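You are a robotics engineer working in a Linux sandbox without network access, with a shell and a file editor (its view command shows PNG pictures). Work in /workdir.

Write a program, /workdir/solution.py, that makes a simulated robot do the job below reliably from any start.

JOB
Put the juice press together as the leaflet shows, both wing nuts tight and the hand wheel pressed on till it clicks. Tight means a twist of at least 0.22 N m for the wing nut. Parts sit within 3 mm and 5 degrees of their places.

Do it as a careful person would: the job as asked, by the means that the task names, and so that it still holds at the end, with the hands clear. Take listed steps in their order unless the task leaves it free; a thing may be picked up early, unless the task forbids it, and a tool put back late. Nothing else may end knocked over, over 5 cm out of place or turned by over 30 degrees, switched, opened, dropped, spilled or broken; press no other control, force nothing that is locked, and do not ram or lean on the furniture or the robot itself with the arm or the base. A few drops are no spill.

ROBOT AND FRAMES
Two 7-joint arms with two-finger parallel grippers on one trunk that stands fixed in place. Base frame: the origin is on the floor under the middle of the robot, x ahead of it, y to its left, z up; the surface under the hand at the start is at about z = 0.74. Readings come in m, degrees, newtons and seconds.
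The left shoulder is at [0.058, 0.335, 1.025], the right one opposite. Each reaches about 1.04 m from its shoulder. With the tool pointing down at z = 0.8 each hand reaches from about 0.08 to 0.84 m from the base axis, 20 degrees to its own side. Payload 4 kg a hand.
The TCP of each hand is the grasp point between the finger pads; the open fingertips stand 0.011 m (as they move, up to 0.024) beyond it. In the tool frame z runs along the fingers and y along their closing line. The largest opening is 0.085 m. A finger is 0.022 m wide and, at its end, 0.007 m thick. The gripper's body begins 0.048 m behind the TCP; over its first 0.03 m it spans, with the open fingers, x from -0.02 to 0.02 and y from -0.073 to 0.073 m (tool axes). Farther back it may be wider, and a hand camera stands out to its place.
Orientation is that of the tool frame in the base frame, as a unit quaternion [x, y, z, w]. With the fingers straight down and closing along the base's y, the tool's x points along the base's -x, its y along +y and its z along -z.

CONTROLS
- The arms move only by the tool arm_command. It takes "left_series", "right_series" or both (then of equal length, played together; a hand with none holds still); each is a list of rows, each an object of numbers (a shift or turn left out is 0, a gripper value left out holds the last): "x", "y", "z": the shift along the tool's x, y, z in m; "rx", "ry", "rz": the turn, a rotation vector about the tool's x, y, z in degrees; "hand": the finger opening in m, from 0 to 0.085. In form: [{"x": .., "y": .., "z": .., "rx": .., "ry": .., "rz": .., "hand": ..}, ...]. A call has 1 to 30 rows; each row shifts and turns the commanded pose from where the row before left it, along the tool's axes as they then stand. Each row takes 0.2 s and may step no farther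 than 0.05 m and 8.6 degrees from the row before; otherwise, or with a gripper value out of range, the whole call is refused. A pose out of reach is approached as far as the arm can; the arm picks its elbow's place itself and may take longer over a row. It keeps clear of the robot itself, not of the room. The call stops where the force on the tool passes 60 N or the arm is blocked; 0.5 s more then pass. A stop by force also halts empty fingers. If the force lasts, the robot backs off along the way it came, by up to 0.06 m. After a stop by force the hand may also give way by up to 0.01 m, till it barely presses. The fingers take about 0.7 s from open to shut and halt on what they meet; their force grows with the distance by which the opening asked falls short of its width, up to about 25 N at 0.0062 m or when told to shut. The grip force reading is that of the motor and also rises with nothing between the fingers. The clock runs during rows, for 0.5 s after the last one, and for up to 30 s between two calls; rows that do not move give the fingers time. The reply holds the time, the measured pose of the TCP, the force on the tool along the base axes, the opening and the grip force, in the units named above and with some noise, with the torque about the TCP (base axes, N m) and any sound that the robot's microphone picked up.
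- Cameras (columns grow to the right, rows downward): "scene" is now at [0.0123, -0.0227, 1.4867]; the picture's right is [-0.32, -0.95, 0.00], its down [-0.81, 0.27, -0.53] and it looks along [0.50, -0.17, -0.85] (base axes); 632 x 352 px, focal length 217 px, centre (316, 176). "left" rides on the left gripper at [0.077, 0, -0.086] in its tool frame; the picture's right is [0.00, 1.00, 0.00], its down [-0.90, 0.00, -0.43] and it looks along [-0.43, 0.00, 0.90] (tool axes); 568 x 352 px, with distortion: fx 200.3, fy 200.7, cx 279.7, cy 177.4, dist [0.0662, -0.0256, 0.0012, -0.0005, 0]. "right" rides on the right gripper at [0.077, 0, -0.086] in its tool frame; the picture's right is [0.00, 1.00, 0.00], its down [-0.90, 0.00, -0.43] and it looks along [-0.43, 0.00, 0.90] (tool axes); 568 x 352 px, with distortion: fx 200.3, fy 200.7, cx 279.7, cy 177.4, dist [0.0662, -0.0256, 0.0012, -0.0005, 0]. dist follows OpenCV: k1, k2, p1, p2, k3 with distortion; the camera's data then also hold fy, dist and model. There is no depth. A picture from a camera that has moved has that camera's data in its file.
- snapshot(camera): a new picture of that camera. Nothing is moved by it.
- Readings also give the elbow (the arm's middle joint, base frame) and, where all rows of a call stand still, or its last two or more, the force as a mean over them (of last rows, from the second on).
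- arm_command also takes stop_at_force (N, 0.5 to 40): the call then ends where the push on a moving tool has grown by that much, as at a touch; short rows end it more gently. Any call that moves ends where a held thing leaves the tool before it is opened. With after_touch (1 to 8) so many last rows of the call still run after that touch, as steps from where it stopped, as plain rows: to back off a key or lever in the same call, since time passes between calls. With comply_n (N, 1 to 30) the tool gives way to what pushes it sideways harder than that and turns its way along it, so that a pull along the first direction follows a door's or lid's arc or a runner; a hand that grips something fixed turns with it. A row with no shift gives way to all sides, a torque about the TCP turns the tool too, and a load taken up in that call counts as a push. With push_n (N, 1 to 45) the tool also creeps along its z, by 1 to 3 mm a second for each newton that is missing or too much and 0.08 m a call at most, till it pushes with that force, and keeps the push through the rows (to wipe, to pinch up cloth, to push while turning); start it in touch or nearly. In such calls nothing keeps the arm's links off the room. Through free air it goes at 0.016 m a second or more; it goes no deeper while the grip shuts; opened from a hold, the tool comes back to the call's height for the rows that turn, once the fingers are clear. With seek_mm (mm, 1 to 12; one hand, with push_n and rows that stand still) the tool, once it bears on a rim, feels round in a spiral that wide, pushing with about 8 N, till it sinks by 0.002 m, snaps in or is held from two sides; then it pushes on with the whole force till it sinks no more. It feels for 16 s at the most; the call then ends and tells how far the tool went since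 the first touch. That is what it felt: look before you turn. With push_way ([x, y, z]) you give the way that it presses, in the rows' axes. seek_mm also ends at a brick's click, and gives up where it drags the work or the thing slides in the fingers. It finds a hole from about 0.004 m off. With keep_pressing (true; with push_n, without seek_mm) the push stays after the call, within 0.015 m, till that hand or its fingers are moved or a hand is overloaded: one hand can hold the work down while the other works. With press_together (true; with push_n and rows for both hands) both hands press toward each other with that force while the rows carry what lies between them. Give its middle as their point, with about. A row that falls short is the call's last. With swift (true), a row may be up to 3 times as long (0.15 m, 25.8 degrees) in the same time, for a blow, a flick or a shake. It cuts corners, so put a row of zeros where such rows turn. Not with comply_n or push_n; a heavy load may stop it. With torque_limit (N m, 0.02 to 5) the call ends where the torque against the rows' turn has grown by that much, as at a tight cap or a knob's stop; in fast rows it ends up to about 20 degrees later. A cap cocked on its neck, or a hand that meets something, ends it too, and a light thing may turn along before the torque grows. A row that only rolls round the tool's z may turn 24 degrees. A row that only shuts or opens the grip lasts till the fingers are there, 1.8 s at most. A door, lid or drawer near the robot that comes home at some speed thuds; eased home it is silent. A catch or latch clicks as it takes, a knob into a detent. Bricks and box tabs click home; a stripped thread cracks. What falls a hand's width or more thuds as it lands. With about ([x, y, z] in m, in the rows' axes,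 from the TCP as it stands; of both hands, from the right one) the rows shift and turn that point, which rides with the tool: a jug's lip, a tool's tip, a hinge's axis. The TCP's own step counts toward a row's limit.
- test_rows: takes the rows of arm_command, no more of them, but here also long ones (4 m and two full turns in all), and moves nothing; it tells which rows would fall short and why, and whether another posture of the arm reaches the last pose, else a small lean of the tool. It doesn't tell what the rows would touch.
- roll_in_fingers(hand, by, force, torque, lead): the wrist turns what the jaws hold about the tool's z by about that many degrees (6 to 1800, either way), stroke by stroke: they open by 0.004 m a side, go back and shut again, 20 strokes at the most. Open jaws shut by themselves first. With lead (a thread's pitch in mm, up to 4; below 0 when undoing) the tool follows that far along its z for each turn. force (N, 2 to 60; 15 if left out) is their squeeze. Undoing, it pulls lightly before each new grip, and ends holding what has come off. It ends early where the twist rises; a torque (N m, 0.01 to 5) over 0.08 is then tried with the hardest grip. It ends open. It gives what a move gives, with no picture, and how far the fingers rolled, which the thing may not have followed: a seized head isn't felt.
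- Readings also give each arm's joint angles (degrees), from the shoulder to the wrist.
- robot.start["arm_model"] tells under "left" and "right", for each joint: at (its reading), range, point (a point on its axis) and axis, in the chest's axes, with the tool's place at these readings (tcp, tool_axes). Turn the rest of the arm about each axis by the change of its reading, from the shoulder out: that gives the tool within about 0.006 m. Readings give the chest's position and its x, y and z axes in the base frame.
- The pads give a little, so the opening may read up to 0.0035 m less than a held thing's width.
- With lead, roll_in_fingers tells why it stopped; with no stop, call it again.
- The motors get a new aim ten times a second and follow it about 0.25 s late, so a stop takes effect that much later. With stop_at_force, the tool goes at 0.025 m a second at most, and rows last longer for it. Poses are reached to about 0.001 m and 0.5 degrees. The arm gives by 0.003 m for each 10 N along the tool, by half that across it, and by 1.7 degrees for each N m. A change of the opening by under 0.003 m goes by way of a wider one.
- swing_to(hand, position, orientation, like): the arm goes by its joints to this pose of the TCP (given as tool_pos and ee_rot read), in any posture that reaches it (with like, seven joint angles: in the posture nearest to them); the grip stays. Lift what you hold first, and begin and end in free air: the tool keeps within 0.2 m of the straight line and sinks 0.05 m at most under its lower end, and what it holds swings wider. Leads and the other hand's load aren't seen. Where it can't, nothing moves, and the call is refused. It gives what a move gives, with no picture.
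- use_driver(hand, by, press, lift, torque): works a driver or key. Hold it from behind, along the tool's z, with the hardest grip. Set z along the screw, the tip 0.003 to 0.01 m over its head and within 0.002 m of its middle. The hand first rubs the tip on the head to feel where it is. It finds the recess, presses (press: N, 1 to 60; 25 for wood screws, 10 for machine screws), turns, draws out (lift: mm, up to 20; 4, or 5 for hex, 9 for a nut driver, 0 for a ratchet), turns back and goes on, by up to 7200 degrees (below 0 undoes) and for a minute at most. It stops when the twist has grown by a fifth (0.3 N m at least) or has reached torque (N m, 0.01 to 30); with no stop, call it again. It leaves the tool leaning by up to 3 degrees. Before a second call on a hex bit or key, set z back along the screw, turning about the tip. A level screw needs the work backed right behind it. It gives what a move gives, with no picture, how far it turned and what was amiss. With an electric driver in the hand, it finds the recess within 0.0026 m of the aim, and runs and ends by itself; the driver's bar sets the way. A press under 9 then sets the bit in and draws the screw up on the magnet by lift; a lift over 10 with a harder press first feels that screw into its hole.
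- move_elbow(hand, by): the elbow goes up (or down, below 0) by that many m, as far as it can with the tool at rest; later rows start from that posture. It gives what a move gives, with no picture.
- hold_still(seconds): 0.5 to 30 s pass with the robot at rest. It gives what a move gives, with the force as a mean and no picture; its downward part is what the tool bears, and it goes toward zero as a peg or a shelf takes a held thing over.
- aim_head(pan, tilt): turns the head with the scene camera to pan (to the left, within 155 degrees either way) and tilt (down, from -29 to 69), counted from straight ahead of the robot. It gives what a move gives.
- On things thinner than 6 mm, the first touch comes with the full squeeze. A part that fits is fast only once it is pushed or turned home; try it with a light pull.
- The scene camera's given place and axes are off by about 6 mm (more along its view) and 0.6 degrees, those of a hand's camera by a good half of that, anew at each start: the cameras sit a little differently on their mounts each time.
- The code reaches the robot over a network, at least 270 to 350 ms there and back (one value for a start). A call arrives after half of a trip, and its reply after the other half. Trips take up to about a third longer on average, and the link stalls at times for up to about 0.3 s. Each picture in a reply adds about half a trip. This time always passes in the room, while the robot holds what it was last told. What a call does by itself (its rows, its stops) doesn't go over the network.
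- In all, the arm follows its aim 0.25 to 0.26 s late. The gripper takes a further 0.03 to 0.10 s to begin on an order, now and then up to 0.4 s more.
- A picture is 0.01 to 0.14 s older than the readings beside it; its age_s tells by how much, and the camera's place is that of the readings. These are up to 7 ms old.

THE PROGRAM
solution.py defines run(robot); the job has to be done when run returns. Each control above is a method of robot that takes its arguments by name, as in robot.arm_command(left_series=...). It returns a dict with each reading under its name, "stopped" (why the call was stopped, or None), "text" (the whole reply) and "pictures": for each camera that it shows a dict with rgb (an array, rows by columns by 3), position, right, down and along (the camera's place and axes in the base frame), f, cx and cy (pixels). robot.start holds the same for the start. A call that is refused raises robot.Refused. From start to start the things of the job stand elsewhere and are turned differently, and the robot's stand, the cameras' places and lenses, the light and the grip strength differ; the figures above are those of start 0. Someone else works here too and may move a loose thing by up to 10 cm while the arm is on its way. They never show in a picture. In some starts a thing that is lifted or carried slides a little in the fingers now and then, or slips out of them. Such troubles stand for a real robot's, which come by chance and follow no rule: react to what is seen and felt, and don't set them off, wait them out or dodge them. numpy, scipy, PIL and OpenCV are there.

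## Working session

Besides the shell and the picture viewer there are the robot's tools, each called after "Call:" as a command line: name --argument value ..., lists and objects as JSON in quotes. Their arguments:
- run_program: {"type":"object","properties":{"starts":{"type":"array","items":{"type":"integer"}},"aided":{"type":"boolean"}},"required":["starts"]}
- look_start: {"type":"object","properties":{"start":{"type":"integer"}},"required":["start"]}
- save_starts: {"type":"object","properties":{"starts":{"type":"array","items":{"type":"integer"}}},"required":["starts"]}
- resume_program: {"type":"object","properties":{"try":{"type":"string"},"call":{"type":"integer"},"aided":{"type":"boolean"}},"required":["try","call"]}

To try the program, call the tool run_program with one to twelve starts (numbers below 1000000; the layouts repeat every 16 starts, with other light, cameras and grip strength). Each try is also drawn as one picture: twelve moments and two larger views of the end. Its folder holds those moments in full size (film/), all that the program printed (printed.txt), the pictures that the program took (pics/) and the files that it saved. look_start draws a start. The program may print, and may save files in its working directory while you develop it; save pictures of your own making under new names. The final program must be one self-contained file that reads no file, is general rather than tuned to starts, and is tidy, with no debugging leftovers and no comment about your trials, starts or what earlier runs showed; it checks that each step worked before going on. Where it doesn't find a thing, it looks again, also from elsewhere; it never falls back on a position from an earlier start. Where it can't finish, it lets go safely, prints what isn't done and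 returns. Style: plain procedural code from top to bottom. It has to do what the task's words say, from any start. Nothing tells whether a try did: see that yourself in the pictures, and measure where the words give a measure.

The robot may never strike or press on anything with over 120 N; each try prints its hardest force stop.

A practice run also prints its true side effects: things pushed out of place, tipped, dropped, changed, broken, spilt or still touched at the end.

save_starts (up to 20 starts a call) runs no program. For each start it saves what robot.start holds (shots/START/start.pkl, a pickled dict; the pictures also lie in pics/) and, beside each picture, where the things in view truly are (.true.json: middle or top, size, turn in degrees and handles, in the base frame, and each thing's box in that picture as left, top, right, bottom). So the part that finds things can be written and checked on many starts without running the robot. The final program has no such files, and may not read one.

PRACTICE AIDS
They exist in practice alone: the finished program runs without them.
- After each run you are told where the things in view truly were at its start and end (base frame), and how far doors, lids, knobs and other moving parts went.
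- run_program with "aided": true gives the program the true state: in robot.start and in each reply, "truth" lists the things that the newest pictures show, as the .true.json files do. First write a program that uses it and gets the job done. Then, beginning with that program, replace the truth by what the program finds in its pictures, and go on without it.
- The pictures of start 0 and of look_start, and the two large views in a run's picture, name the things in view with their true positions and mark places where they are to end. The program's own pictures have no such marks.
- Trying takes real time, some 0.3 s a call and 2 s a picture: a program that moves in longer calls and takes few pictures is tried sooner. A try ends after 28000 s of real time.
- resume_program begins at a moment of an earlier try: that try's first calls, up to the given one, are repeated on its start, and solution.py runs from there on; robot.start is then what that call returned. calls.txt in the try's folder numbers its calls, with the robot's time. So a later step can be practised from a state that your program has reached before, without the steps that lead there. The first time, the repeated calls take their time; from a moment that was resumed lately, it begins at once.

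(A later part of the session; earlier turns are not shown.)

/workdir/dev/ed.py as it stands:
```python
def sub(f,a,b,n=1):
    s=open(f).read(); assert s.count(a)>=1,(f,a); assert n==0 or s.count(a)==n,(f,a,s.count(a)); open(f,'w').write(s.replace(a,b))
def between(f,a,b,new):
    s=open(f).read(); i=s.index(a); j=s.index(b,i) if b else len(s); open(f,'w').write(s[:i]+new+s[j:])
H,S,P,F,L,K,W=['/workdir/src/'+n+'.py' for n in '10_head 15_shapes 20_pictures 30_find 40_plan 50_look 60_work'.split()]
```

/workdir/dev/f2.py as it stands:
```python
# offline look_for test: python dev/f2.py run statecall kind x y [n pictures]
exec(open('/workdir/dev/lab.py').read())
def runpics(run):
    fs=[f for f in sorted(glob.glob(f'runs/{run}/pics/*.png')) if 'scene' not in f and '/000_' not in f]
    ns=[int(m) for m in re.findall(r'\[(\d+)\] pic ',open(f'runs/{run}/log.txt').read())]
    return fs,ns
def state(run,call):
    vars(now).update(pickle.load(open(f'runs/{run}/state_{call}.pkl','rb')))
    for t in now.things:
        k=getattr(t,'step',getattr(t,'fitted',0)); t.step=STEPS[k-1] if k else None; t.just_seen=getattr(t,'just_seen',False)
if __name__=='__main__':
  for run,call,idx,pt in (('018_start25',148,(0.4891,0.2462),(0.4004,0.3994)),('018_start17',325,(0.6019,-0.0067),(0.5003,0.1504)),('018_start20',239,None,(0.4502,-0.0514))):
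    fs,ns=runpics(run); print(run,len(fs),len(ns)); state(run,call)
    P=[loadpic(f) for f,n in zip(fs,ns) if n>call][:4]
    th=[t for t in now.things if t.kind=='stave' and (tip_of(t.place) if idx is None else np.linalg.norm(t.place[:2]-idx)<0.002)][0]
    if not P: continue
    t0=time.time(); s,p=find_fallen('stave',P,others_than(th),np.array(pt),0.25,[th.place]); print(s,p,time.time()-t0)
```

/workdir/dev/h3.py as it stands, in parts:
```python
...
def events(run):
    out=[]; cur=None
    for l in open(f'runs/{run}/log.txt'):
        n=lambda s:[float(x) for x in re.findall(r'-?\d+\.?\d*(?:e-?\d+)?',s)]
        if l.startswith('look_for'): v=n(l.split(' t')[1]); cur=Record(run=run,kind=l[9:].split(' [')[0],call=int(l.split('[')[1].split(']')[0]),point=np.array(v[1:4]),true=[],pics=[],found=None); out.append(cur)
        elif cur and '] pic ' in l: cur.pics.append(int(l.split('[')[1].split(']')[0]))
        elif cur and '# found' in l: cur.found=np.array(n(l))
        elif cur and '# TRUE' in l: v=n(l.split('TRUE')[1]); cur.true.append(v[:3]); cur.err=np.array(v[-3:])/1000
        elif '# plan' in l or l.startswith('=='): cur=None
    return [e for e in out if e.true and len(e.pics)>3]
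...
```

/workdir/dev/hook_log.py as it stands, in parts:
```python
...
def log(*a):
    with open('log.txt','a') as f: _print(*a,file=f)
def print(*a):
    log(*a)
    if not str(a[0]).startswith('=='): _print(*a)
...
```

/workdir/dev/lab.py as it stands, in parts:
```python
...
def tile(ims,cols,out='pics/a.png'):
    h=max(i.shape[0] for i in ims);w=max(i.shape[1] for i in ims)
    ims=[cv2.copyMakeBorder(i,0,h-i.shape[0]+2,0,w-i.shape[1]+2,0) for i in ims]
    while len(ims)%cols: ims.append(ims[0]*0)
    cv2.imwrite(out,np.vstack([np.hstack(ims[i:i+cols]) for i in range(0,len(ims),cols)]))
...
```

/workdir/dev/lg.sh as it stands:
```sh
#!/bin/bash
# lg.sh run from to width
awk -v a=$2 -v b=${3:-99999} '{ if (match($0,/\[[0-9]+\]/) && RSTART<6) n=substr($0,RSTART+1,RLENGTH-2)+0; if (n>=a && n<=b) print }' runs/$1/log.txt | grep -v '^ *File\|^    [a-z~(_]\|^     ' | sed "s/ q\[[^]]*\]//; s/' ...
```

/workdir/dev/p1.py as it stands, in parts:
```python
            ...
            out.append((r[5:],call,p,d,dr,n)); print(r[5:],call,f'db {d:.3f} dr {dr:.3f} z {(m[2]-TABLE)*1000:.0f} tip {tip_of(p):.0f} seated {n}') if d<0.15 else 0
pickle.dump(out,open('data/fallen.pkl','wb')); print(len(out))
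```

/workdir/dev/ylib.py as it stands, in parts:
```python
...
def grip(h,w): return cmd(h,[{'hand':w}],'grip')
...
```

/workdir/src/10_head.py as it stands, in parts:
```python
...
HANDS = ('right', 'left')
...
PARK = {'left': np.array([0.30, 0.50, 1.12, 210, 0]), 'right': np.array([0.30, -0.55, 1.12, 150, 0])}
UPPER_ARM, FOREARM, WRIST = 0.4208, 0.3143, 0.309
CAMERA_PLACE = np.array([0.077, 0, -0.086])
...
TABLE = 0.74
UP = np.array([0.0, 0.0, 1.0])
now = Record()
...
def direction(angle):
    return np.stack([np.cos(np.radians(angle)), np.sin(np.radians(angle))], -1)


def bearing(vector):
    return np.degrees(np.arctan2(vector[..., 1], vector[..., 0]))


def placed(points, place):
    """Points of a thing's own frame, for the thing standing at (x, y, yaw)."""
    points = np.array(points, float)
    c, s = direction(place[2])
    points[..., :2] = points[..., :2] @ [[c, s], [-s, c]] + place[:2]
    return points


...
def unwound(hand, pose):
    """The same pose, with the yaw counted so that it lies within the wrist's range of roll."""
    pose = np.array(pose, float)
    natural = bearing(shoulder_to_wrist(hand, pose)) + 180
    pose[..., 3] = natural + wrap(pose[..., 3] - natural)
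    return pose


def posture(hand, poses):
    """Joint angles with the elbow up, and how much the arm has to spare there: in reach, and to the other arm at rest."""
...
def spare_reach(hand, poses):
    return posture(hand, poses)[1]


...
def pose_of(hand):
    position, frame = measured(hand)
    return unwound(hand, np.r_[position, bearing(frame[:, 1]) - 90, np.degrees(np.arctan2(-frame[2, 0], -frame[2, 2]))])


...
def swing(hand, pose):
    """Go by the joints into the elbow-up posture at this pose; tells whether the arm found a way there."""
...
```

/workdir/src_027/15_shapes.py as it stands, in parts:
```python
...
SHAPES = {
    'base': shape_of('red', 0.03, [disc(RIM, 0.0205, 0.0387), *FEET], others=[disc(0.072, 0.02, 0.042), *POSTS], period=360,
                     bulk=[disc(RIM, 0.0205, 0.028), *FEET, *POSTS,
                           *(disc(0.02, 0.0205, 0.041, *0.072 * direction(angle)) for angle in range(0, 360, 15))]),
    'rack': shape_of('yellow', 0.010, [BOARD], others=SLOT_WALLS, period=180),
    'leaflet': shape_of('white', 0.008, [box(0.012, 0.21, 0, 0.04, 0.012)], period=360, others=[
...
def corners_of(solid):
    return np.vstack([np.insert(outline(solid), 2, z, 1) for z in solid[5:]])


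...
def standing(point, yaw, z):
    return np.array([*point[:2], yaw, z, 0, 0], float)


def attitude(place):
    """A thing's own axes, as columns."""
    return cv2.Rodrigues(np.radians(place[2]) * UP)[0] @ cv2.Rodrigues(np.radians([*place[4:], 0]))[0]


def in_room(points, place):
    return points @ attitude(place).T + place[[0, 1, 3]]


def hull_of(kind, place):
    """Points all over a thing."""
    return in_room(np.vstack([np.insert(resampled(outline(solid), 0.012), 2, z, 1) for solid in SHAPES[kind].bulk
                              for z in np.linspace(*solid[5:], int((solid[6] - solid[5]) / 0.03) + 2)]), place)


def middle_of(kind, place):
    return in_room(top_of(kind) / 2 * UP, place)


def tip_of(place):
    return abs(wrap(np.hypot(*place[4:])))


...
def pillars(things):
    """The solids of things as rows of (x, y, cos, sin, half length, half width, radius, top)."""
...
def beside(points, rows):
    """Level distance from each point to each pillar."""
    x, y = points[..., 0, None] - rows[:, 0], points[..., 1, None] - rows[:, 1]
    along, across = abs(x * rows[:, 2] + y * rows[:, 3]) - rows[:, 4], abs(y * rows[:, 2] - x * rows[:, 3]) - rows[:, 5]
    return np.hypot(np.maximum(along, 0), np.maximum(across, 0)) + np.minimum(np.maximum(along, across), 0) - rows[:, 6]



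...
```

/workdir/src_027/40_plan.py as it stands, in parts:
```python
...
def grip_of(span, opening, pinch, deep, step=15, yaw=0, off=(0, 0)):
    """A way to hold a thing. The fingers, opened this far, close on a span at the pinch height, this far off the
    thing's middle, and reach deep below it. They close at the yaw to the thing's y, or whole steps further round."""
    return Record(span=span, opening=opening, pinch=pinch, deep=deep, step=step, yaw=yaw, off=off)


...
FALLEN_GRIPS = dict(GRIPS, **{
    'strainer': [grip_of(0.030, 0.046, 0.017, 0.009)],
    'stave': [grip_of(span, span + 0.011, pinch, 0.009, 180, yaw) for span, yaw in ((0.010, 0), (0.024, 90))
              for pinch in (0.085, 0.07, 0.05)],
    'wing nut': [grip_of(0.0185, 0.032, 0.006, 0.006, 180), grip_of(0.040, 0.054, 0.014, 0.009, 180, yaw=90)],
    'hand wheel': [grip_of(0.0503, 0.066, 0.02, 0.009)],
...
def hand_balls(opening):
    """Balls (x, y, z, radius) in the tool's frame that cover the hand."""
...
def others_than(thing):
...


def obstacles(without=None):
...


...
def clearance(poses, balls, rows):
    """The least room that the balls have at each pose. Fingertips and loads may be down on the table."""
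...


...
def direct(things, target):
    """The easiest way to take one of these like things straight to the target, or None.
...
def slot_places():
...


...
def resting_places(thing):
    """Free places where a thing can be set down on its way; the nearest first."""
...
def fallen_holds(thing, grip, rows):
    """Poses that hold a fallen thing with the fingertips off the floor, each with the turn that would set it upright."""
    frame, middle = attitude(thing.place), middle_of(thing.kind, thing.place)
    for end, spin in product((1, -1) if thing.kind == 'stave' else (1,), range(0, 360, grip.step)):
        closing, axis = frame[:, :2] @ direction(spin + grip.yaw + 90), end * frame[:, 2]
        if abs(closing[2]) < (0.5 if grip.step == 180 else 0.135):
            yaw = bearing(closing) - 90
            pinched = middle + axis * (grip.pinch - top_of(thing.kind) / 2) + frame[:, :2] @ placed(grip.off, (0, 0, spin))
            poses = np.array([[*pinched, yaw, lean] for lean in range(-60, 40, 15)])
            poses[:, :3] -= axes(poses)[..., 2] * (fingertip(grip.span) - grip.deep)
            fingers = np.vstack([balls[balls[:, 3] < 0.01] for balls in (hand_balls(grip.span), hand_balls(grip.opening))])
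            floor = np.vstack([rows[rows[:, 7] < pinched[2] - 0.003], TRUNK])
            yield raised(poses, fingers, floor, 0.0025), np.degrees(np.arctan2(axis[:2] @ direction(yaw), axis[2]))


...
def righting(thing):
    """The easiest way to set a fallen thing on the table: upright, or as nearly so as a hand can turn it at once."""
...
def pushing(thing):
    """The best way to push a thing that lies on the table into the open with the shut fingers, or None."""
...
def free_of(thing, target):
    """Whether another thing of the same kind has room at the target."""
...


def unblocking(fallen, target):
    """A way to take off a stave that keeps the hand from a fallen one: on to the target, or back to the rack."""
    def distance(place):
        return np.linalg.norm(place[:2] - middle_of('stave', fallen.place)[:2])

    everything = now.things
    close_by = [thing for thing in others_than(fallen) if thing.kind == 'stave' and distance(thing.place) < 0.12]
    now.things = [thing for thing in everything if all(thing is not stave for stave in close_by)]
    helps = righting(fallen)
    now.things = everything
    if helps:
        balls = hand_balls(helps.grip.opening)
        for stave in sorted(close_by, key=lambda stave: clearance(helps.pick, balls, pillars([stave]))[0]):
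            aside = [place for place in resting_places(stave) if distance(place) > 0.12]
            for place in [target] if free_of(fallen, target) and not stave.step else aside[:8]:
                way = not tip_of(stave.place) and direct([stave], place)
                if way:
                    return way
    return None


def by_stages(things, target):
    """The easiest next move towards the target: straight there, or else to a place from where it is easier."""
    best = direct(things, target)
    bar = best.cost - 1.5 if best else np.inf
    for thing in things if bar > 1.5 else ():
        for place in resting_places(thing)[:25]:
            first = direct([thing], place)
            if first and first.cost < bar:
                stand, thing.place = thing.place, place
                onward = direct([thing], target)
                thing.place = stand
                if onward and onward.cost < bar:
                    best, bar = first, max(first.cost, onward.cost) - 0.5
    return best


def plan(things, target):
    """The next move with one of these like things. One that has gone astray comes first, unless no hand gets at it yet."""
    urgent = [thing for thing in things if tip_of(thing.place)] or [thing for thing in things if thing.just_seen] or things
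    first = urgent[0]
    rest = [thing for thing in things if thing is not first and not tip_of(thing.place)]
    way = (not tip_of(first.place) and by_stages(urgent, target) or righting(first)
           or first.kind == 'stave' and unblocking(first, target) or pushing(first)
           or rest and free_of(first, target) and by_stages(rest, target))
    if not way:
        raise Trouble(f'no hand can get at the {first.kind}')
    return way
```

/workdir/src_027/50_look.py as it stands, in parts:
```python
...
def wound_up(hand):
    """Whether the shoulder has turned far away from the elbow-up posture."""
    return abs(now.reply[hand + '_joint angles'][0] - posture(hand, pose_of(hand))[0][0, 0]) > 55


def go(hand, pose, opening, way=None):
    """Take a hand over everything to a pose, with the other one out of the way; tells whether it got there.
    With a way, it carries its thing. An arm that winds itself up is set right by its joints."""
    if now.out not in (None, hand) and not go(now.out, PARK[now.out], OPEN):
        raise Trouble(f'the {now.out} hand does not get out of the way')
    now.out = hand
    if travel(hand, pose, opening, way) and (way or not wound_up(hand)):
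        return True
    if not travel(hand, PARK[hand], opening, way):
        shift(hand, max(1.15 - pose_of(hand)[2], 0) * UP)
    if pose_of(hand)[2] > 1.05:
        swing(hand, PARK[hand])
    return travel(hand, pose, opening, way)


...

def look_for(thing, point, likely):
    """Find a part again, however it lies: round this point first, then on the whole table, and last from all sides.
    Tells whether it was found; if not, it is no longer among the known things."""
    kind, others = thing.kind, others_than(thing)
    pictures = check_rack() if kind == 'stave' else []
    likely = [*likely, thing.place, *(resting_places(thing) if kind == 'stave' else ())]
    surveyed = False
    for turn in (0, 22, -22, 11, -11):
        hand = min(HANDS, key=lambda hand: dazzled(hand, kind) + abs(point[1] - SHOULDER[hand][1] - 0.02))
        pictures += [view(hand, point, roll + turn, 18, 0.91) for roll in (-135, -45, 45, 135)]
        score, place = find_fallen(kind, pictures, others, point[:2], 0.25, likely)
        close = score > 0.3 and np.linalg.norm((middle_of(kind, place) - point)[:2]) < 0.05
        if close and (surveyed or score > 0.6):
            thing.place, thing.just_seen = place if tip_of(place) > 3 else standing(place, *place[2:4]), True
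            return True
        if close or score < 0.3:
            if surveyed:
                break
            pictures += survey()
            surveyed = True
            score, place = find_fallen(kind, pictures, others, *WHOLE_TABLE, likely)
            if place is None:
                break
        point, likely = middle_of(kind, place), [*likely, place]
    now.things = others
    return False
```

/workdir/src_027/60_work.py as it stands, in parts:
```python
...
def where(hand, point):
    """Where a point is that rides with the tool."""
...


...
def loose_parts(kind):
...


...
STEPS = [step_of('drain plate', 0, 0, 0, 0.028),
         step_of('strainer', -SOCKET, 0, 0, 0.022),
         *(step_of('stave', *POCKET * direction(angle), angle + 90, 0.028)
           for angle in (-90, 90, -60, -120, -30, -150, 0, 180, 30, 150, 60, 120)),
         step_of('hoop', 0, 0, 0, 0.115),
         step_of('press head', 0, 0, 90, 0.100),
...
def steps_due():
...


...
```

```bash
cd /workdir && export OMP_NUM_THREADS=1 && python - <<'EOF'
exec(open('/workdir/dev/ed.py').read())
sub(H,'''UPPER_ARM, FOREARM''','''STRETCHED = {'left': np.array([0.52, 0.65, 1.27, 214, -60]), 'right': np.array([0.50, -0.72, 1.27, 140, -60])}
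UPPER_ARM, FOREARM''')
sub(K,'''    """Whether the shoulder has turned far away from the elbow-up posture."""
    return abs(now.reply[hand + '_joint angles'][0] - posture(hand, pose_of(hand))[0][0, 0]) > 55
''','''    """Whether the shoulder has turned far away from the elbow-up posture, or the wrist has flipped over."""
    joints = now.reply[hand + '_joint angles']
    return abs(joints[0] - posture(hand, pose_of(hand))[0][0, 0]) > 55 or joints[5] < 0
''')
sub(K,'''    if pose_of(hand)[2] > 1.05:
        swing(hand, PARK[hand])
''','''    if pose_of(hand)[2] > 1.05 and not swing(hand, PARK[hand]) and swing(hand, STRETCHED[hand]):
        swing(hand, PARK[hand])
''')
sub(K,'''def look_for(thing''','''def settled(kind, place, seats):
    """A place that is nearly upright, made upright. A stave that stands in a seat is turned as the seat is."""
    for seat in seats if kind == 'stave' and tip_of(place) < 12 else ():
        if seat[3] > TABLE and not tip_of(seat) and np.linalg.norm(middle_of(kind, place) - middle_of(kind, seat)) < 0.008:
            return standing(in_room(0.09 * UP, place), *seat[2:4])
    return place if tip_of(place) > 3 else standing(place, *place[2:4])


def look_for(thing''')
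sub(K,'''    likely = [*likely, thing.place, *(resting_places(thing) if kind == 'stave' else ())]
''','''    seats = [*seats, *(slot_places() if kind == 'stave' else ())]
    likely = [*seats, thing.place]
''')
sub(K,"def look_for(thing, point, likely):","def look_for(thing, point, seats):")
sub(K,"place if tip_of(place) > 3 else standing(place, *place[2:4]), True","settled(kind, place, seats), True")
EOF
sed -n '/^def look_for/,$p' src/50_look.py
cat > dev/p2.py <<'EOF'
# offline: staves fallen on or by the base; can the planner get at them?
__name__='x'
exec(open('/workdir/dev/f2.py').read())
import copy,types
S={}
for r in sorted(glob.glob('/workdir/runs/*')):
    st=sorted(glob.glob(r+'/state_*.pkl'),key=lambda f:int(re.findall(r'\d+',f)[-1]))
    if not st or int(re.findall(r'\d+',st[0])[-1])>53 or 'calibrate' not in open(r+'/log.txt').read(): continue
    S[int(re.search(r'start(\d+)',r)[1])%16]=open(st[0],'rb').read()
def tgt(step): return standing(placed(step.point, now.base.place), now.base.place[2] + step.yaw, TABLE + step.height)
def load(k):
    vars(now).update(pickle.loads(S[k])); now.failed=[]
    for t in now.things: t.place=np.r_[t.place,0,0][:6]; t.just_seen=False; t.step=None
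def drop_at(xy,yaw,edge,known):
    rows=pillars(known); rows[:,6]+=0.0
    s=np.arange(-0.05,0.0501,0.004); d=direction(yaw); n=direction(yaw+90); hw,hh=(0.005,0.012) if edge else (0.012,0.005)
    pts=xy+s[:,None,None]*d+np.array([-hw,0,hw])[:,None]*n
    h=np.where(beside(pts,rows)<0.0005,rows[:,7],TABLE).max((1,2))
    if h.max()>TABLE+0.065: return None
    best=None
    for i in range(len(s)//2+1):
        for j in range(len(s)//2+1,len(s)):
            sl=(h[j]-h[i])/(s[j]-s[i]); line_=h[i]+sl*(s-s[i])
            if (line_>=h-1e-6).all(): best=sl,h[i]-sl*s[i]
    if best is None or abs(best[0])>0.9: return None
    ax=np.r_[d,best[0]]; ax/=np.linalg.norm(ax); mid=np.r_[xy,best[1]+hh*np.hypot(1,best[0])]; foot=mid-0.05*ax; tip=np.degrees(np.arccos(ax[2]))
    return np.array([*foot[:2],yaw,foot[2],0,tip]) if edge else np.array([*foot[:2],yaw+90,foot[2],tip,0])
def scene(seed,where='base'):
    rng=np.random.default_rng(seed); k=sorted(S)[seed%len(S)]; load(k); n=int(rng.integers(0,12))
    for t in now.things:
        if t.kind=='press head':
            hull=hull_of(t.kind,t.place)
            if beside(hull[hull[:, 2] > TABLE + 0.05], pillars([now.base])).min() < 0.004: t.place=resting_places(t)[0]
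    for step in STEPS[:2]:
        t=loose_parts(step.kind)[0]; t.place=tgt(step); t.step=step
    for step in STEPS[2:2+n]:
        t=min(loose_parts('stave'),key=lambda t:np.linalg.norm(t.place[:2]-tgt(step)[:2])+rng.uniform(0,.08)); t.place=tgt(step); t.step=step
    f=min(loose_parts('stave'),key=lambda t:np.linalg.norm(t.place[:2]-now.base.place[:2]))
    for _ in range(3000):
        c=now.base if where=='base' else now.rack
        xy=c.place[:2]+0.17*np.sqrt(rng.uniform())*direction(rng.uniform(0,360))
        p=drop_at(xy,rng.uniform(0,360),rng.uniform()<0.2,others_than(f))
        if p is not None: f.place=p; f.just_seen=True; return k,n,f
def pushed(way):
    t=way.thing; m=middle_of('stave',t.place)+way.step; fr=attitude(t.place)
    p=drop_at(m[:2],bearing(fr[:,2]),abs(fr[2,0])>0.7,others_than(t))
    return p if p is not None else t.place+np.r_[way.step[:2],0,0,0,0]
def sim(seed,where='base'):
    k,n,f=scene(seed,where); m=middle_of('stave',f.place); story=''; t0=time.time()
    head=f'{seed} k{k} n{n} r{np.linalg.norm(m[:2]-now.base.place[:2])*1000:.0f} z{(m[2]-TABLE)*1000:.0f} '
    for _ in range(30):
        step=steps_due()[0]; target=tgt(step)
        try: way=plan(loose_parts('stave'),target)
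        except Trouble as e: return head+story+f' FAIL {time.time()-t0:.0f}s'
        t=way.thing; t.just_seen=False
        if not way.grip.span: now.failed.append(way.pick); t.place=pushed(way); story+='p'; continue
        if t is f: return head+story+f'r ok {time.time()-t0:.0f}s'
        story+='u' if t.step else 'd' if way.target is target else 'a'
        t.place=way.target.copy(); t.step=step if way.target is target else None
        if t.step: now.failed=[]
    return head+story+' FAIL loop'
if sys.argv[0].endswith('p2.py'):
    from multiprocessing import get_context
    m=sys.modules['x']=types.ModuleType('x')
    def job(i): return sim(i,os.environ.get('W','base'))
    m.job=job; R=[]
    seeds=range(*map(int,sys.argv[1].split(':'))) if ':' in sys.argv[1] else list(map(int,sys.argv[1:]))
    with get_context('fork').Pool(2) as pool:
        for r in pool.imap(job,seeds):
            R.append(r)
            if ' r ok' not in r: print(r,flush=True)
    print(len(R),'fail',sum('FAIL' in r for r in R),'at once',sum(' r ok' in r for r in R))
EOF
time timeout 560 python dev/p2.py 0:120
```

```text
def look_for(thing, point, seats):
    """Find a part again, however it lies: round this point first, then on the whole table, and last from all sides.
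    Tells whether it was found; if not, it is no longer among the known things."""
    kind, others = thing.kind, others_than(thing)
    pictures = check_rack() if kind == 'stave' else []
    seats = [*seats, *(slot_places() if kind == 'stave' else ())]
    likely = [*seats, thing.place]
    surveyed = False
    for turn in (0, 22, -22, 11, -11):
        hand = min(HANDS, key=lambda hand: dazzled(hand, kind) + abs(point[1] - SHOULDER[hand][1] - 0.02))
        pictures += [view(hand, point, roll + turn, 18, 0.91) for roll in (-135, -45, 45, 135)]
        score, place = find_fallen(kind, pictures, others, point[:2], 0.25, likely)
        close = score > 0.3 and np.linalg.norm((middle_of(kind, place) - point)[:2]) < 0.05
        if close and (surveyed or score > 0.6):
            thing.place, thing.just_seen = settled(kind, place, seats), True
            return True
        if close or score < 0.3:
            if surveyed:
                break
            pictures += survey()
            surveyed = True
            score, place = find_fallen(kind, pictures, others, *WHOLE_TABLE, likely)
            if place is None:
                break
        point, likely = middle_of(kind, place), [*likely, place]
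    now.things = others
    return False
19 k3 n7 r21 z61 uur ok 1s
32 k0 n10 r125 z5 ur ok 0s
34 k2 n0 r159 z30 ddr ok 4s
53 k5 n9 r157 z19 padad FAIL 11s
74 k10 n2 r134 z5 ur ok 0s
75 k11 n7 r81 z46 ur ok 0s
86 k6 n11 r130 z21  FAIL 0s
92 k12 n5 r108 z11 dddddd FAIL 9s
102 k6 n5 r135 z27 dr ok 0s
110 k14 n7 r122 z17 ur ok 0s
120 fail 3 at once 110
real	0m31.073s
user	0m56.644s
sys	0m3.013s
```

```bash
cd /workdir && export OMP_NUM_THREADS=1 && python - <<'EOF'
exec(open('/workdir/dev/ed.py').read())
sub(K,'''    seats = [*seats, *(slot_places() if kind == 'stave' else ())]
    likely = [*seats, thing.place]
''','''    likely = seats = [*seats, thing.place, *(resting_places(thing) if kind == 'stave' else ())]
''')
EOF
time timeout 570 python dev/p2.py 120:900 | grep 'FAIL\|fail' | paste - - | column -t -s$'\t'
```

```text
bash: column: command not found

real	3m38.613s
user	6m31.201s
sys	0m19.743s
```

```bash
cd /workdir && export OMP_NUM_THREADS=1 && time timeout 570 python dev/p2.py 120:700 > data/p2_base.txt; grep 'FAIL\|fail' data/p2_base.txt | paste - - 
```

```text
217 k9 n8 r103 z49 dd FAIL 5s	229 k5 n6 r149 z21 dddadad FAIL 17s
244 k4 n11 r109 z44  FAIL 1s	302 k14 n9 r143 z15 dd FAIL 3s
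303 k15 n4 r98 z49 ddddddd FAIL 3s	379 k11 n8 r160 z12 ddd FAIL 1s
430 k14 n1 r155 z17 dddddddddd FAIL 8s	433 k1 n3 r112 z11 daddddddd FAIL 38s
435 k3 n7 r87 z46 dddd FAIL 49s	603 k11 n0 r105 z32 ddddddddddd FAIL 21s
661 k5 n0 r126 z21 adddddddddadad FAIL 29s	668 k12 n7 r148 z14 dddd FAIL 5s
580 fail 12 at once 542	
real	2m50.073s
user	5m11.283s
sys	0m16.920s
```

```bash
cd /workdir && export OMP_NUM_THREADS=1 && cat > dev/p3.py <<'EOF'
exec(open('/workdir/dev/p2.py').read())
def draw(f,name):
    im=np.full((300,300,3),230,np.uint8); c=middle_of('stave',f.place)[:2]; sc=750
    px=lambda p:np.round(150-(np.array(p)[...,[1,0]]-c[::-1])*sc).astype(np.int32)
    L=[]
    for t in now.things:
        for s in SHAPES[t.kind].bulk:
            P=in_room(corners_of(s),t.place); L.append((P[:,2].max(),t,P))
    for z,t,P in sorted(L,key=lambda l:l[0]):
        v=int(np.clip(200-(z-TABLE)*1000,0,255)); cv2.fillConvexPoly(im,cv2.convexHull(px(P)),(0,0,255) if t is f else (v,v,v))
    cv2.putText(im,name,(4,14),0,0.5,(255,0,0),1); return im
ims=[]
for a in sys.argv[1:]:
    if ':' in a:
        run,call,p=[(r,c,p) for r,c,p,*_ in pickle.load(open('data/fallen.pkl','rb')) if f"{r.split('start')[1]}:{c}"==a][-1]; state(run,call)
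        L=[l for l in open(f'runs/{run}/log.txt').read().split(f'look_for stave [{call}]')[0].split('\n') if '# plan' in l][-1]
        fr=np.array([float(x) for x in L.split('from [')[1].split(']')[0].split()])
        f=min((t for t in now.things if t.kind=='stave'),key=lambda t:np.linalg.norm(t.place[:2]-fr[:2])); f.place=p
    else: k,n,f=scene(int(a),os.environ.get('W','base'))
    ims.append(draw(f,a))
tile(ims,6)
EOF
python dev/p3.py 53 86 92 217 229 244 302 303 379 430 433 435 603 661 668 33:267 26:218
```

```text
(no output)
```

View /workdir/pics/a.png

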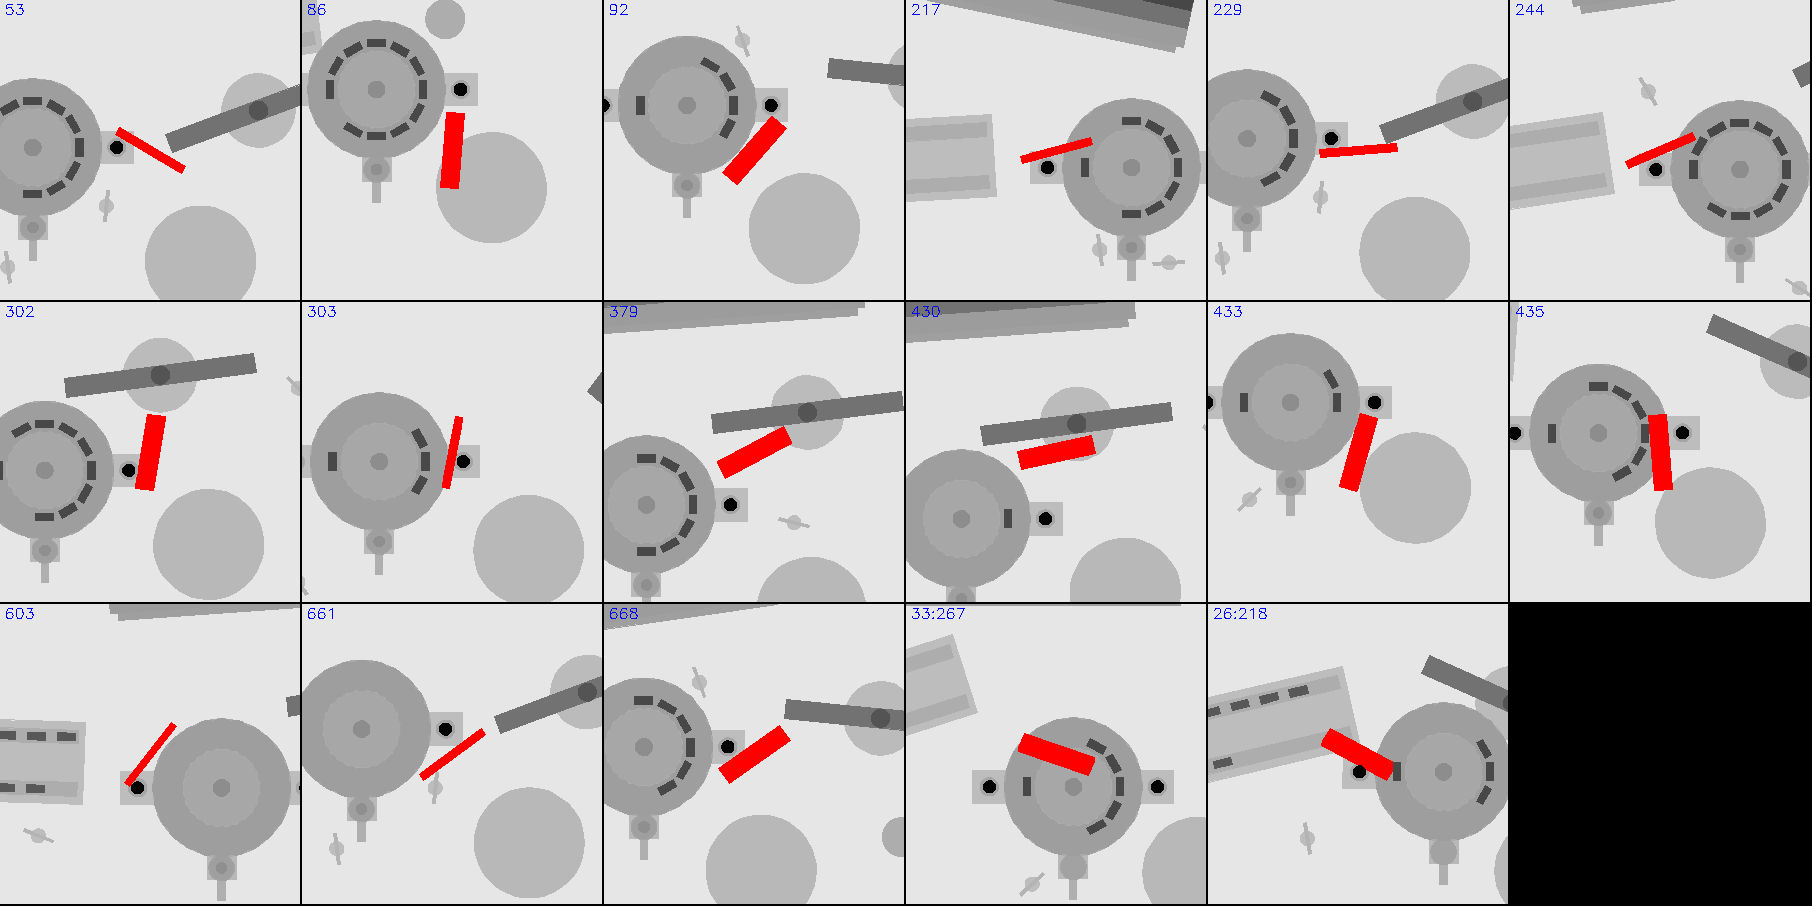

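```bash
cd /workdir && export OMP_NUM_THREADS=1 && cat > dev/p4.py <<'EOF'
exec(open('/workdir/dev/p2.py').read())
for a in sys.argv[1:]:
    k,n,f=scene(int(a),os.environ.get('W','base')); print(a,middle_of('stave',f.place),bearing(attitude(f.place)[:,2]).round(),tip_of(f.place).round())
    now.things=[t for t in now.things if t is f or t.kind not in('stave','press head')]
    rows=obstacles(f); best=[]
    for hand,grip in product(HANDS,FALLEN_GRIPS['stave']):
        for poses,tip in fallen_holds(f,grip,rows):
            poses=unwound(hand,poses)
            sp=np.minimum(spare_reach(hand,poses),spare_reach(hand,poses+[0,0,.05,0,0])); c1=clearance(poses,hand_balls(grip.opening),rows); c2=clearance(poses,hand_balls(grip.span),rows)
            for p,s,x,y in zip(poses,sp,c1,c2): best.append((min(s,x-.001,y-.0015),hand,grip.pinch,p,round(s,4),round(x,4),round(y,4)))
    for b in sorted(best,key=lambda b:-b[0])[:3]: print('   ',*b[1:])
    print('    righting',bool(righting(f)))
EOF
python dev/p4.py 86 92 433 435 303 603 217 244
```

```text
86 [ 0.439  -0.3602  0.7607] -5.0 90.0
    right 0.085 [  0.4041  -0.3573   0.7823 175.2036   0.    ] 0.0447 -0.0029 -0.0029
    right 0.07 [  0.4191  -0.3585   0.7823 175.2036   0.    ] 0.05 -0.0177 -0.0177
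    right 0.07 [  0.4589  -0.3619   0.7823 175.2036   0.    ] 0.0641 -0.0195 -0.0195
    righting False
92 [ 0.4103 -0.3004  0.751 ] 139.0 97.0
    right 0.085 [  0.4308  -0.3183   0.7786 318.8687  30.    ] 0.0129 -0.0011 0.0021
    left 0.085 [  0.4308  -0.3183   0.7786 -41.1313  30.    ] 0.0178 -0.0011 0.0021
    left 0.085 [  0.4285  -0.3163   0.7768 138.8687 -45.    ] 0.0318 -0.0039 0.0009
    righting False
433 [ 0.4527 -0.2011  0.7508] -16.0 83.0
    right 0.05 [  0.4401  -0.1975   0.7628 164.1444 -60.    ] -0.0045 -0.0073 -0.0052
    right 0.05 [  0.4401  -0.1975   0.7628 164.1444 -60.    ] -0.0045 -0.0073 -0.0052
    left 0.05 [  0.4401  -0.1975   0.7628 164.1444 -60.    ] 0.0011 -0.0073 -0.0052
    righting False
435 [ 0.4446 -0.2921  0.786 ] -175.0 90.0
    left 0.085 [ 0.4059 -0.2951  0.8088  4.547  15.    ] 0.0199 0.0039 0.0045
    left 0.07 [ 0.4208 -0.294   0.8088  4.547  15.    ] 0.0191 0.0034 0.0025
    left 0.05 [  0.4408  -0.2924   0.8088 184.547  -15.    ] 0.0123 0.0031 0.0025
    righting False
303 [ 0.483  -0.258   0.7887] 169.0 56.0
    right 0.085 [  0.447   -0.2512   0.8219 349.2429  30.    ] 0.0059 -0.0008 0.0015
    left 0.085 [  0.447   -0.2512   0.8219 -10.7571  30.    ] 0.0326 -0.0008 0.0015
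    right 0.085 [  0.5191  -0.2649   0.7824 169.2429  30.    ] 0.0819 -0.0014 0.0032
    righting False
603 [ 0.5149 -0.1163  0.7722] 142.0 69.0
    right 0.07 [  0.5063  -0.1096   0.7957 142.1173  30.    ] 0.1148 0.0006 0.0057
    right 0.07 [  0.5088  -0.1116   0.794  322.1173 -45.    ] 0.0444 0.0003 0.0046
    right 0.07 [  0.5107  -0.1131   0.7909 322.1173 -60.    ] 0.0263 -0.0014 0.0041
    righting False
217 [ 0.5429 -0.0597  0.7887] 105.0 124.0
    right 0.085 [  0.5522  -0.0952   0.8218 104.7267  30.    ] 0.1429 0.0156 0.0154
    right 0.085 [  0.553   -0.0983   0.8194 284.7267 -45.    ] 0.0789 0.0149 0.0147
    right 0.085 [  0.5536  -0.1007   0.8162 284.7267 -60.    ] 0.0504 0.0148 0.0147
    righting True
244 [ 0.5962 -0.1047  0.7842] 113.0 121.0
    right 0.085 [  0.6112  -0.1393   0.8157 113.4461  30.    ] 0.1006 0.0094 0.0092
    right 0.085 [  0.6125  -0.1422   0.8132 293.4461 -45.    ] 0.0831 0.0087 0.0085
    right 0.085 [  0.6135  -0.1445   0.81   293.4461 -60.    ] 0.058 0.0086 0.0085
    righting True
```

```bash
cd /workdir && export OMP_NUM_THREADS=1 && python - <<'EOF'
exec(open('/workdir/dev/ed.py').read())
sub(L,'''    frame, middle = attitude(thing.place), middle_of(thing.kind, thing.place)
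    for end, spin''','''    frame, middle = attitude(thing.place), middle_of(thing.kind, thing.place)
    most_slant = 0.135 if grip.step < 180 else 0.87 if thing.kind == 'stave' and grip.yaw else 0.5
    for end, spin''')
sub(L,"< (0.5 if grip.step == 180 else 0.135):","< most_slant:")
sub(L,'''    'stave': [grip_of(span, span + 0.011, pinch, 0.009, 180, yaw) for span, yaw in ((0.010, 0), (0.024, 90))
              for pinch in (0.085, 0.07, 0.05)],''','''    'stave': [grip_of(span, span + 0.011, pinch, 0.009, 180, yaw) for span, yaw in ((0.010, 0), (0.024, 90))
              for pinch in (0.095, 0.085, 0.07, 0.05)],''')
between(L,'def unblocking','def by_stages','''def unblocking(fallen, target):
    """A way to take off a part that keeps the hand from a fallen one: a stave on to the target, or else aside."""
    def distance(place):
        return np.linalg.norm(place[:2] - middle_of(fallen.kind, fallen.place)[:2])

    everything = now.things
    movable = [thing for thing in others_than(fallen) if not tip_of(thing.place) and (
        thing.kind == fallen.kind == 'stave' or thing.kind in ('press head', 'hoop') and not thing.step)]
    for reach in (0.12, 0.2):
        close_by = [thing for thing in movable if distance(thing.place) < reach]
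        now.things = [thing for thing in everything if all(thing is not other for other in close_by)]
        helps = righting(fallen)
        now.things = everything
        if not helps:
            continue
        balls = hand_balls(helps.grip.opening)
        for thing in sorted(close_by, key=lambda thing: clearance(helps.pick, balls, pillars([thing]))[0]):
            aside = [place for place in resting_places(thing) if distance(place) > max(reach, distance(thing.place) + 0.05)]
            onward = thing.kind == fallen.kind and not thing.step and free_of(fallen, target)
            for place in [target] if onward else aside[:12]:
                way = direct([thing], place)
                if way:
                    return way
    return None


''')
sub(L,'''           or first.kind == 'stave' and unblocking(first, target) or pushing(first)''','''           or unblocking(first, target) or pushing(first)''')
EOF
python dev/p2.py 53 86 92 217 229 244 302 303 379 430 433 435 603 661 668
```

```text
92 k12 n5 r108 z11 dddddd FAIL 10s
229 k5 n6 r149 z21 ar ok 0s
244 k4 n11 r109 z44 uuur ok 16s
302 k14 n9 r143 z15 ar ok 0s
379 k11 n8 r160 z12 ar ok 0s
430 k14 n1 r155 z17 ar ok 0s
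433 k1 n3 r112 z11 ar ok 1s
435 k3 n7 r87 z46 uuuur ok 65s
603 k11 n0 r105 z32 ddddddddddd FAIL 28s
661 k5 n0 r126 z21 ar ok 0s
668 k12 n7 r148 z14 ar ok 0s
15 fail 2 at once 4
```

```bash
cd /workdir && python - <<'EOF'
import glob,re,collections
G=collections.defaultdict(list)
for f in sorted(glob.glob('runs/01[6-9]*/log.txt')+glob.glob('runs/02*/log.txt')):
    kind=None; last=None; L=open(f).read().split('\n')
    for i,l in enumerate(L):
        if '# plan' in l: kind=l.split('# plan ')[1].split(' left')[0].split(' right')[0]; aside='to None' in l; last=None
        elif '# lower gap' in l: last=('l',float(l.split('gap ')[1].split()[0]))
        elif '# feel_in gap' in l: last=('f',float(l.split('gap ')[1].split()[0]))
        elif 'move_part>let_go' in l and last: G[kind].append((last[1],last[0],f[5:-8],l.split(']')[0].split('[')[1]))
for k,v in G.items():
    g=sorted(v); print(k,len(v),'median',g[len(g)//2][0],'felt',sum(x[1]=='f' for x in v),'low',[x[0] for x in g[:4]],'high',[x for x in g[-6:] if x[0]>1.5])
EOF
```

```text
drain plate 42 median 0.0 felt 3 low [-0.6, -0.3, -0.3, -0.2] high [(2.1, 'l', '019_start5', '31'), (2.5, 'f', '026_start41', '16'), (2.7, 'f', '027_start20', '33')]
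strainer 15 median -0.1 felt 1 low [-0.8, -0.4, -0.3, -0.3] high [(2.1, 'l', '018_start25', '80')]
stave 328 median -0.1 felt 115 low [-3.8, -3.5, -2.7, -2.3] high [(2.9, 'f', '027_start20', '47'), (2.9, 'l', '027_start31', '25'), (3.0, 'f', '018_start17', '224'), (3.7, 'f', '027_start5', '106'), (4.3, 'f', '018_start20', '148'), (5.1, 'f', '026_start26', '201')]
hoop 11 median -0.0 felt 0 low [-0.3, -0.3, -0.2, -0.2] high []
press head 15 median 0.1 felt 2 low [-0.2, -0.1, -0.0, 0.0] high [(2.4, 'l', '026_start20', '35')]
wing nut 30 median 3.3 felt 0 low [-0.2, -0.2, -0.1, -0.1] high [(3.6, 'l', '021_start24', '399'), (3.7, 'l', '020_start36', '342'), (3.7, 'l', '021_start33', '351'), (3.8, 'l', '020_start36', '412'), (5.4, 'l', '021_start30', '341'), (9.1, 'l', '019_start2', '277')]
hand wheel 11 median 0.1 felt 0 low [-0.2, -0.1, 0.0, -0.0] high []
```

```bash
cd /workdir && dev/lg.sh 027_start30 300 345 230| grep -v ' pic \|view>' | head -40; dev/lg.sh 026_start26 192 204 200;  dev/lg.sh 018_start20 142 150 200
```

```text
 [300] t851.4 pick_up>set_finge l 535.6 199.5 853.0 y273.1 l-8.1 s0.1 F[-0.9,0.5,0.6] w11.3 
 [301] t852.5 move_part>pick_up l 535.4 200.2 872.4 y273.2 l-8.1 s0.2 F[0.4,0.1,-0.1] w10.0 
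 [302] t858.9 go>travel l 521.6 -178.1 981.4 y119.6 l-8.4 s-0.1 F[-0.6,-0.6,-0.4] w10.0 
 [303] t863.5 lower>centre l 523.2 -178.3 888.8 y119.6 l-8.4 s-0.1 F[0.1,-0.2,-0.4] w10.0 {sf: 5} 
 [304] t864.6 lower>centre l 522.8 -176.6 889.8 y119.6 l-8.4 s-0.1 F[0.1,0.8,-0.7] w10.0 {sf: 5} 
 [305] t865.7 lower>centre l 522.0 -176.7 888.6 y119.6 l-8.4 s-0.1 F[-0.3,0.0,-1.1] w10.0 {sf: 5} 
 [306] t866.7 lower>centre l 522.2 -177.2 888.5 y119.6 l-8.3 s-0.1 F[0.3,-0.4,-1.6] w10.0 {sf: 5} 
 [307] t868.6 g>lower l 523.6 -178.1 880.9 y119.6 l-8.4 s0.0 F[-0.3,0.2,0.6] w10.0 {sf: 10} row 1: TOUCH 
 # lower gap 11.9 off [ 0.8 -0.9]
 [308] t886.5 g>feel_in l 523.9 -181.0 868.6 y119.5 l-7.6 s-0.0 F[-0.8,5.5,7.7] w10.1 {'push_n': 8, 'seek_mm': 3} 
 # feel_in gap -0.4 off [ 0.5 -2.5]
 [309] t887.6 <genexpr>>seat l 524.1 -180.8 868.7 y120.4 l-7.6 s0.4 F[-0.5,3.4,7.0] w10.1 {sf: 6} 
 [310] t890.1 let_go>set_finge l 524.5 -180.2 868.8 y120.4 l-7.8 s0.4 F[-0.7,0.4,-0.5] w22.1 
 [311] t891.3 move_part>let_go l 522.3 -181.7 901.5 y120.4 l-7.5 s0.6 F[-0.5,0.5,-0.2] w22.1 
== [311] t891 stave [-0.054 0.031]
 # plan stave left cost 50.50 span 0.01 from [ 0.5546 0.1982 89.2458 0.7572 -2.2052 -22.5052] to None pick [ 0.5541 0.1965 0.7942 88.818 -15. ] put -15.0
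 [312] t895.2 go>travel l 553.0 195.1 882.1 y88.8 l-15.2 s0.1 F[-0.2,0.1,0.2] w21.3 
 [313] t896.3 pick_up>reach_dow l 552.6 195.2 882.9 y88.8 l-15.2 s0.1 F[0.4,0.3,0.2] w21.3 {sf: 5} 
 [314] t897.5 lower>centre l 553.6 196.4 887.0 y88.8 l-15.2 s0.1 F[0.5,0.4,-0.7] w21.3 {sf: 5} 
 [315] t902.1 g>lower l 552.2 196.2 794.5 y88.8 l-15.2 s0.3 F[0.4,0.3,-0.6] w21.3 {sf: 4} 
 # lower gap 0.3 off [-1.3 -0.1]
 [316] t903.5 pick_up>set_finge l 552.6 196.0 795.8 y88.8 l-15.2 s0.1 F[-0.5,-0.1,1.5] w0.0 
 [317] t904.8 let_go>set_finge l 552.3 196.4 794.8 y88.8 l-15.0 s0.1 F[0.2,0.2,-0.7] w20.8 
 [318] t906.4 pick_up>let_go l 554.7 196.8 893.4 y88.9 l-15.2 s-0.1 F[0.5,0.1,-0.6] w20.8 
look_for stave [318] t906 [0.5525 0.1791 0.8033]
 [319] t908.8 go>travel l 503.1 131.1 997.9 y86.6 l-0.0 s0.2 F[0.3,0.5,0.1] w85.6 
 [321] t912.2 go>travel l 446.4 165.3 999.8 y156.5 l-20.0 s0.4 F[1.1,-0.6,-0.6] w85.6 
 [323] t916.2 go>travel l 510.7 148.4 999.0 y236.6 l0.2 s0.0 F[-0.1,0.4,-0.3] w85.6 
 [325] t923.5 go>travel l 540.3 172.6 910.0 y27.3 l18.0 s0.1 F[-0.4,0.1,0.7] w85.6 
 [327] t928.0 go>travel l 557.8 167.9 908.7 y117.7 l18.2 s0.2 F[0.2,0.0,-2.1] w85.6 
 [329] t931.8 go>travel l 562.4 185.0 910.0 y207.6 l17.9 s-0.0 F[-0.4,0.3,-0.8] w85.6 
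 [331] t935.9 go>travel l 546.7 191.0 910.3 y297.7 l18.2 s-0.1 F[-0.5,0.5,-0.4] w85.6 
 # find_fallen ('stave', 0.39, array([ 0.5569, 0.1958, 101.3496, 0.7576, -3.7444, -20.2735]), array([0.5572, 0.1782, 0.8044]))
 [333] t951.9 go>travel l 299.3 499.7 1120.3 y210.1 l-0.0 s-0.1 F[0.0,-0.4,-0.3] w85.6 
 [334] t953.9 go>travel r 359.1 -448.2 1130.6 y179.9 l-22.1 s0.3 F[-0.2,-0.3,-0.7] w85.4 
 [336] t956.9 go>travel r 579.8 -418.0 1131.1 y180.0 l-22.0 s0.2 F[0.6,-0.4,-0.2] w85.4 
 [338] t960.7 go>travel r 559.6 -139.0 1130.4 y180.0 l-22.3 s0.2 F[-0.2,0.2,0.1] w85.4 
 [340] t964.1 go>travel r 360.2 -139.2 1128.5 y180.0 l-22.3 s0.2 F[-0.2,0.2,-0.2] w85.4 
 [342] t968.0 go>travel r 299.8 -550.4 1120.1 y150.0 l-0.0 s0.1 F[-0.1,-0.1,-0.5] w85.4 
 [343] t969.3 go>travel r 300.3 -549.1 1120.1 y150.0 l-0.1 s0.2 F[0.8,-0.6,-0.3] w85.4 
 [192] t518.5 g>lower r 496.1 50.8 846.2 y147.9 l-7.7 s0.2 F[-0.1,0.2,0.8] w33.1 {sf: 4} 
 # lower gap -0.2 off [-0.5 -0.3]
 [193] t519.8 pick_up>set_finge r 496.5 50.4 846.0 y147.7 l-8.2 s0.1 F[-0.5,-1.1,-0.2] w24.5 
 [194] t520.9 move_part>pick_up r 496.5 50.4 866.2 y147.7 l-8.2 s0.1 F[-0.5,-0.8,0.3] w24.0 
 [195] t525.9 go>travel r 569.5 -148.7 905.8 y270.1 l-8.0 s0.1 F[-0.4,0.7,0.0] w24.0 
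 [196] t527.2 lower>centre r 568.6 -148.7 894.2 y270.0 l-8.0 s0.1 F[0.4,0.8,-0.6] w24.0 {sf: 5} 
 [197] t529.1 g>lower r 570.3 -148.6 882.7 y270.0 l-8.4 s0.4 F[0.0,1.5,0.2] w24.0 {sf: 10} row 1: TOUCH 
 # lower gap 8.7 off [1.9 0.9]
 [198] t546.5 g>feel_in r 570.9 -150.0 879.1 y268.9 l-8.3 s0.2 F[-0.5,1.0,7.4] w24.0 {'push_n': 8, 'seek_mm': 3} 
 # feel_in gap 5.1 off [ 2.2 -0.7]
 [199] t547.6 <genexpr>>seat r 570.4 -150.2 879.0 y269.4 l-8.2 s0.5 F[0.4,0.4,6.8] w24.0 {sf: 6} 
 [200] t549.3 let_go>set_finge r 570.4 -150.4 879.1 y269.4 l-8.3 s0.4 F[0.1,0.5,-0.7] w32.9 
 [201] t550.5 move_part>let_go r 568.9 -151.1 905.6 y269.4 l-8.1 s-0.0 F[-0.5,0.3,-0.3] w32.9 
== [201] t550 stave [ 0.031 -0.054]
 # plan stave right cost 0.30 span 0.01 from [ 0.5907 0.0465 103.078 0.752 0. 0. ] to [ 0.6008 -0.2629 29.9445 0.768 0. 0. ] pick [ 0.5907 0.0465 0.8515 283.078 0. ] put [ 0.6008 -0.2629 0.8675 209.94
 [202] t553.4 go>travel r 588.6 46.9 879.5 y283.2 l0.2 s-0.4 F[-0.8,0.1,0.3] w21.8 
 [203] t554.6 pick_up>reach_dow r 588.9 46.5 880.0 y283.1 l0.2 s-0.4 F[0.0,0.0,0.4] w21.8 {sf: 5} 
 [204] t555.6 lower>centre r 590.4 46.7 882.3 y283.2 l0.0 s-0.4 F[0.0,0.0,0.5] w21.8 {sf: 5} 
 [142] t347.9 go>travel r 572.1 -271.2 944.6 y269.8 l8.0 s0.1 F[0.6,0.5,1.1] w23.9 
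 [143] t350.8 lower>centre r 571.3 -271.3 894.3 y269.8 l8.0 s0.1 F[0.6,0.7,0.1] w23.9 {sf: 5} 
 [144] t352.3 g>lower r 571.5 -270.3 893.7 y269.8 l7.9 s0.0 F[-0.5,0.7,0.0] w23.9 {sf: 10} row 1: TOUCH 
 # lower gap 18.3 off [0.1 0.6]
 [145] t357.5 g>feel_in r 569.9 -276.1 879.7 y270.0 l6.8 s0.2 F[-0.3,0.1,0.5] w23.9 {'push_n': 8, 'seek_mm': 3} row 3: SANK 
 # feel_in gap 4.3 off [-1.2 -3.1]
 [146] t358.6 <genexpr>>seat r 571.2 -275.0 879.9 y270.0 l7.3 s-0.2 F[-1.2,-1.1,1.0] w23.9 {sf: 6} 
 [147] t359.9 let_go>set_finge r 571.7 -273.4 879.8 y270.0 l6.8 s0.2 F[0.1,-0.1,-0.1] w30.5 
 [148] t361.1 move_part>let_go r 571.6 -273.7 911.3 y270.0 l6.8 s0.0 F[0.9,0.0,0.7] w30.5 
== [148] t361 stave [ 0. 0.062 180. ]
 # plan stave right cost 2.61 span 0.024 from [ 0.6242 -0.0057 98.3518 0.752 0. 0. ] to [ 0.5708 -0.1487 180.0434 0.768 0. 0. ] pick [ 0.6221 -0.006 0.8584 188.3518 -8. ] put [ 0.5708 -0.1508 0.8744 2
 [149] t365.4 go>travel r 621.6 -5.4 888.3 y188.4 l-7.8 s-0.3 F[-0.9,0.3,1.1] w30.5 
 [150] t366.6 pick_up>reach_dow r 621.9 -5.5 883.0 y188.5 l-8.2 s0.0 F[-1.0,0.2,-0.8] w30.5 {sf: 5} 
```

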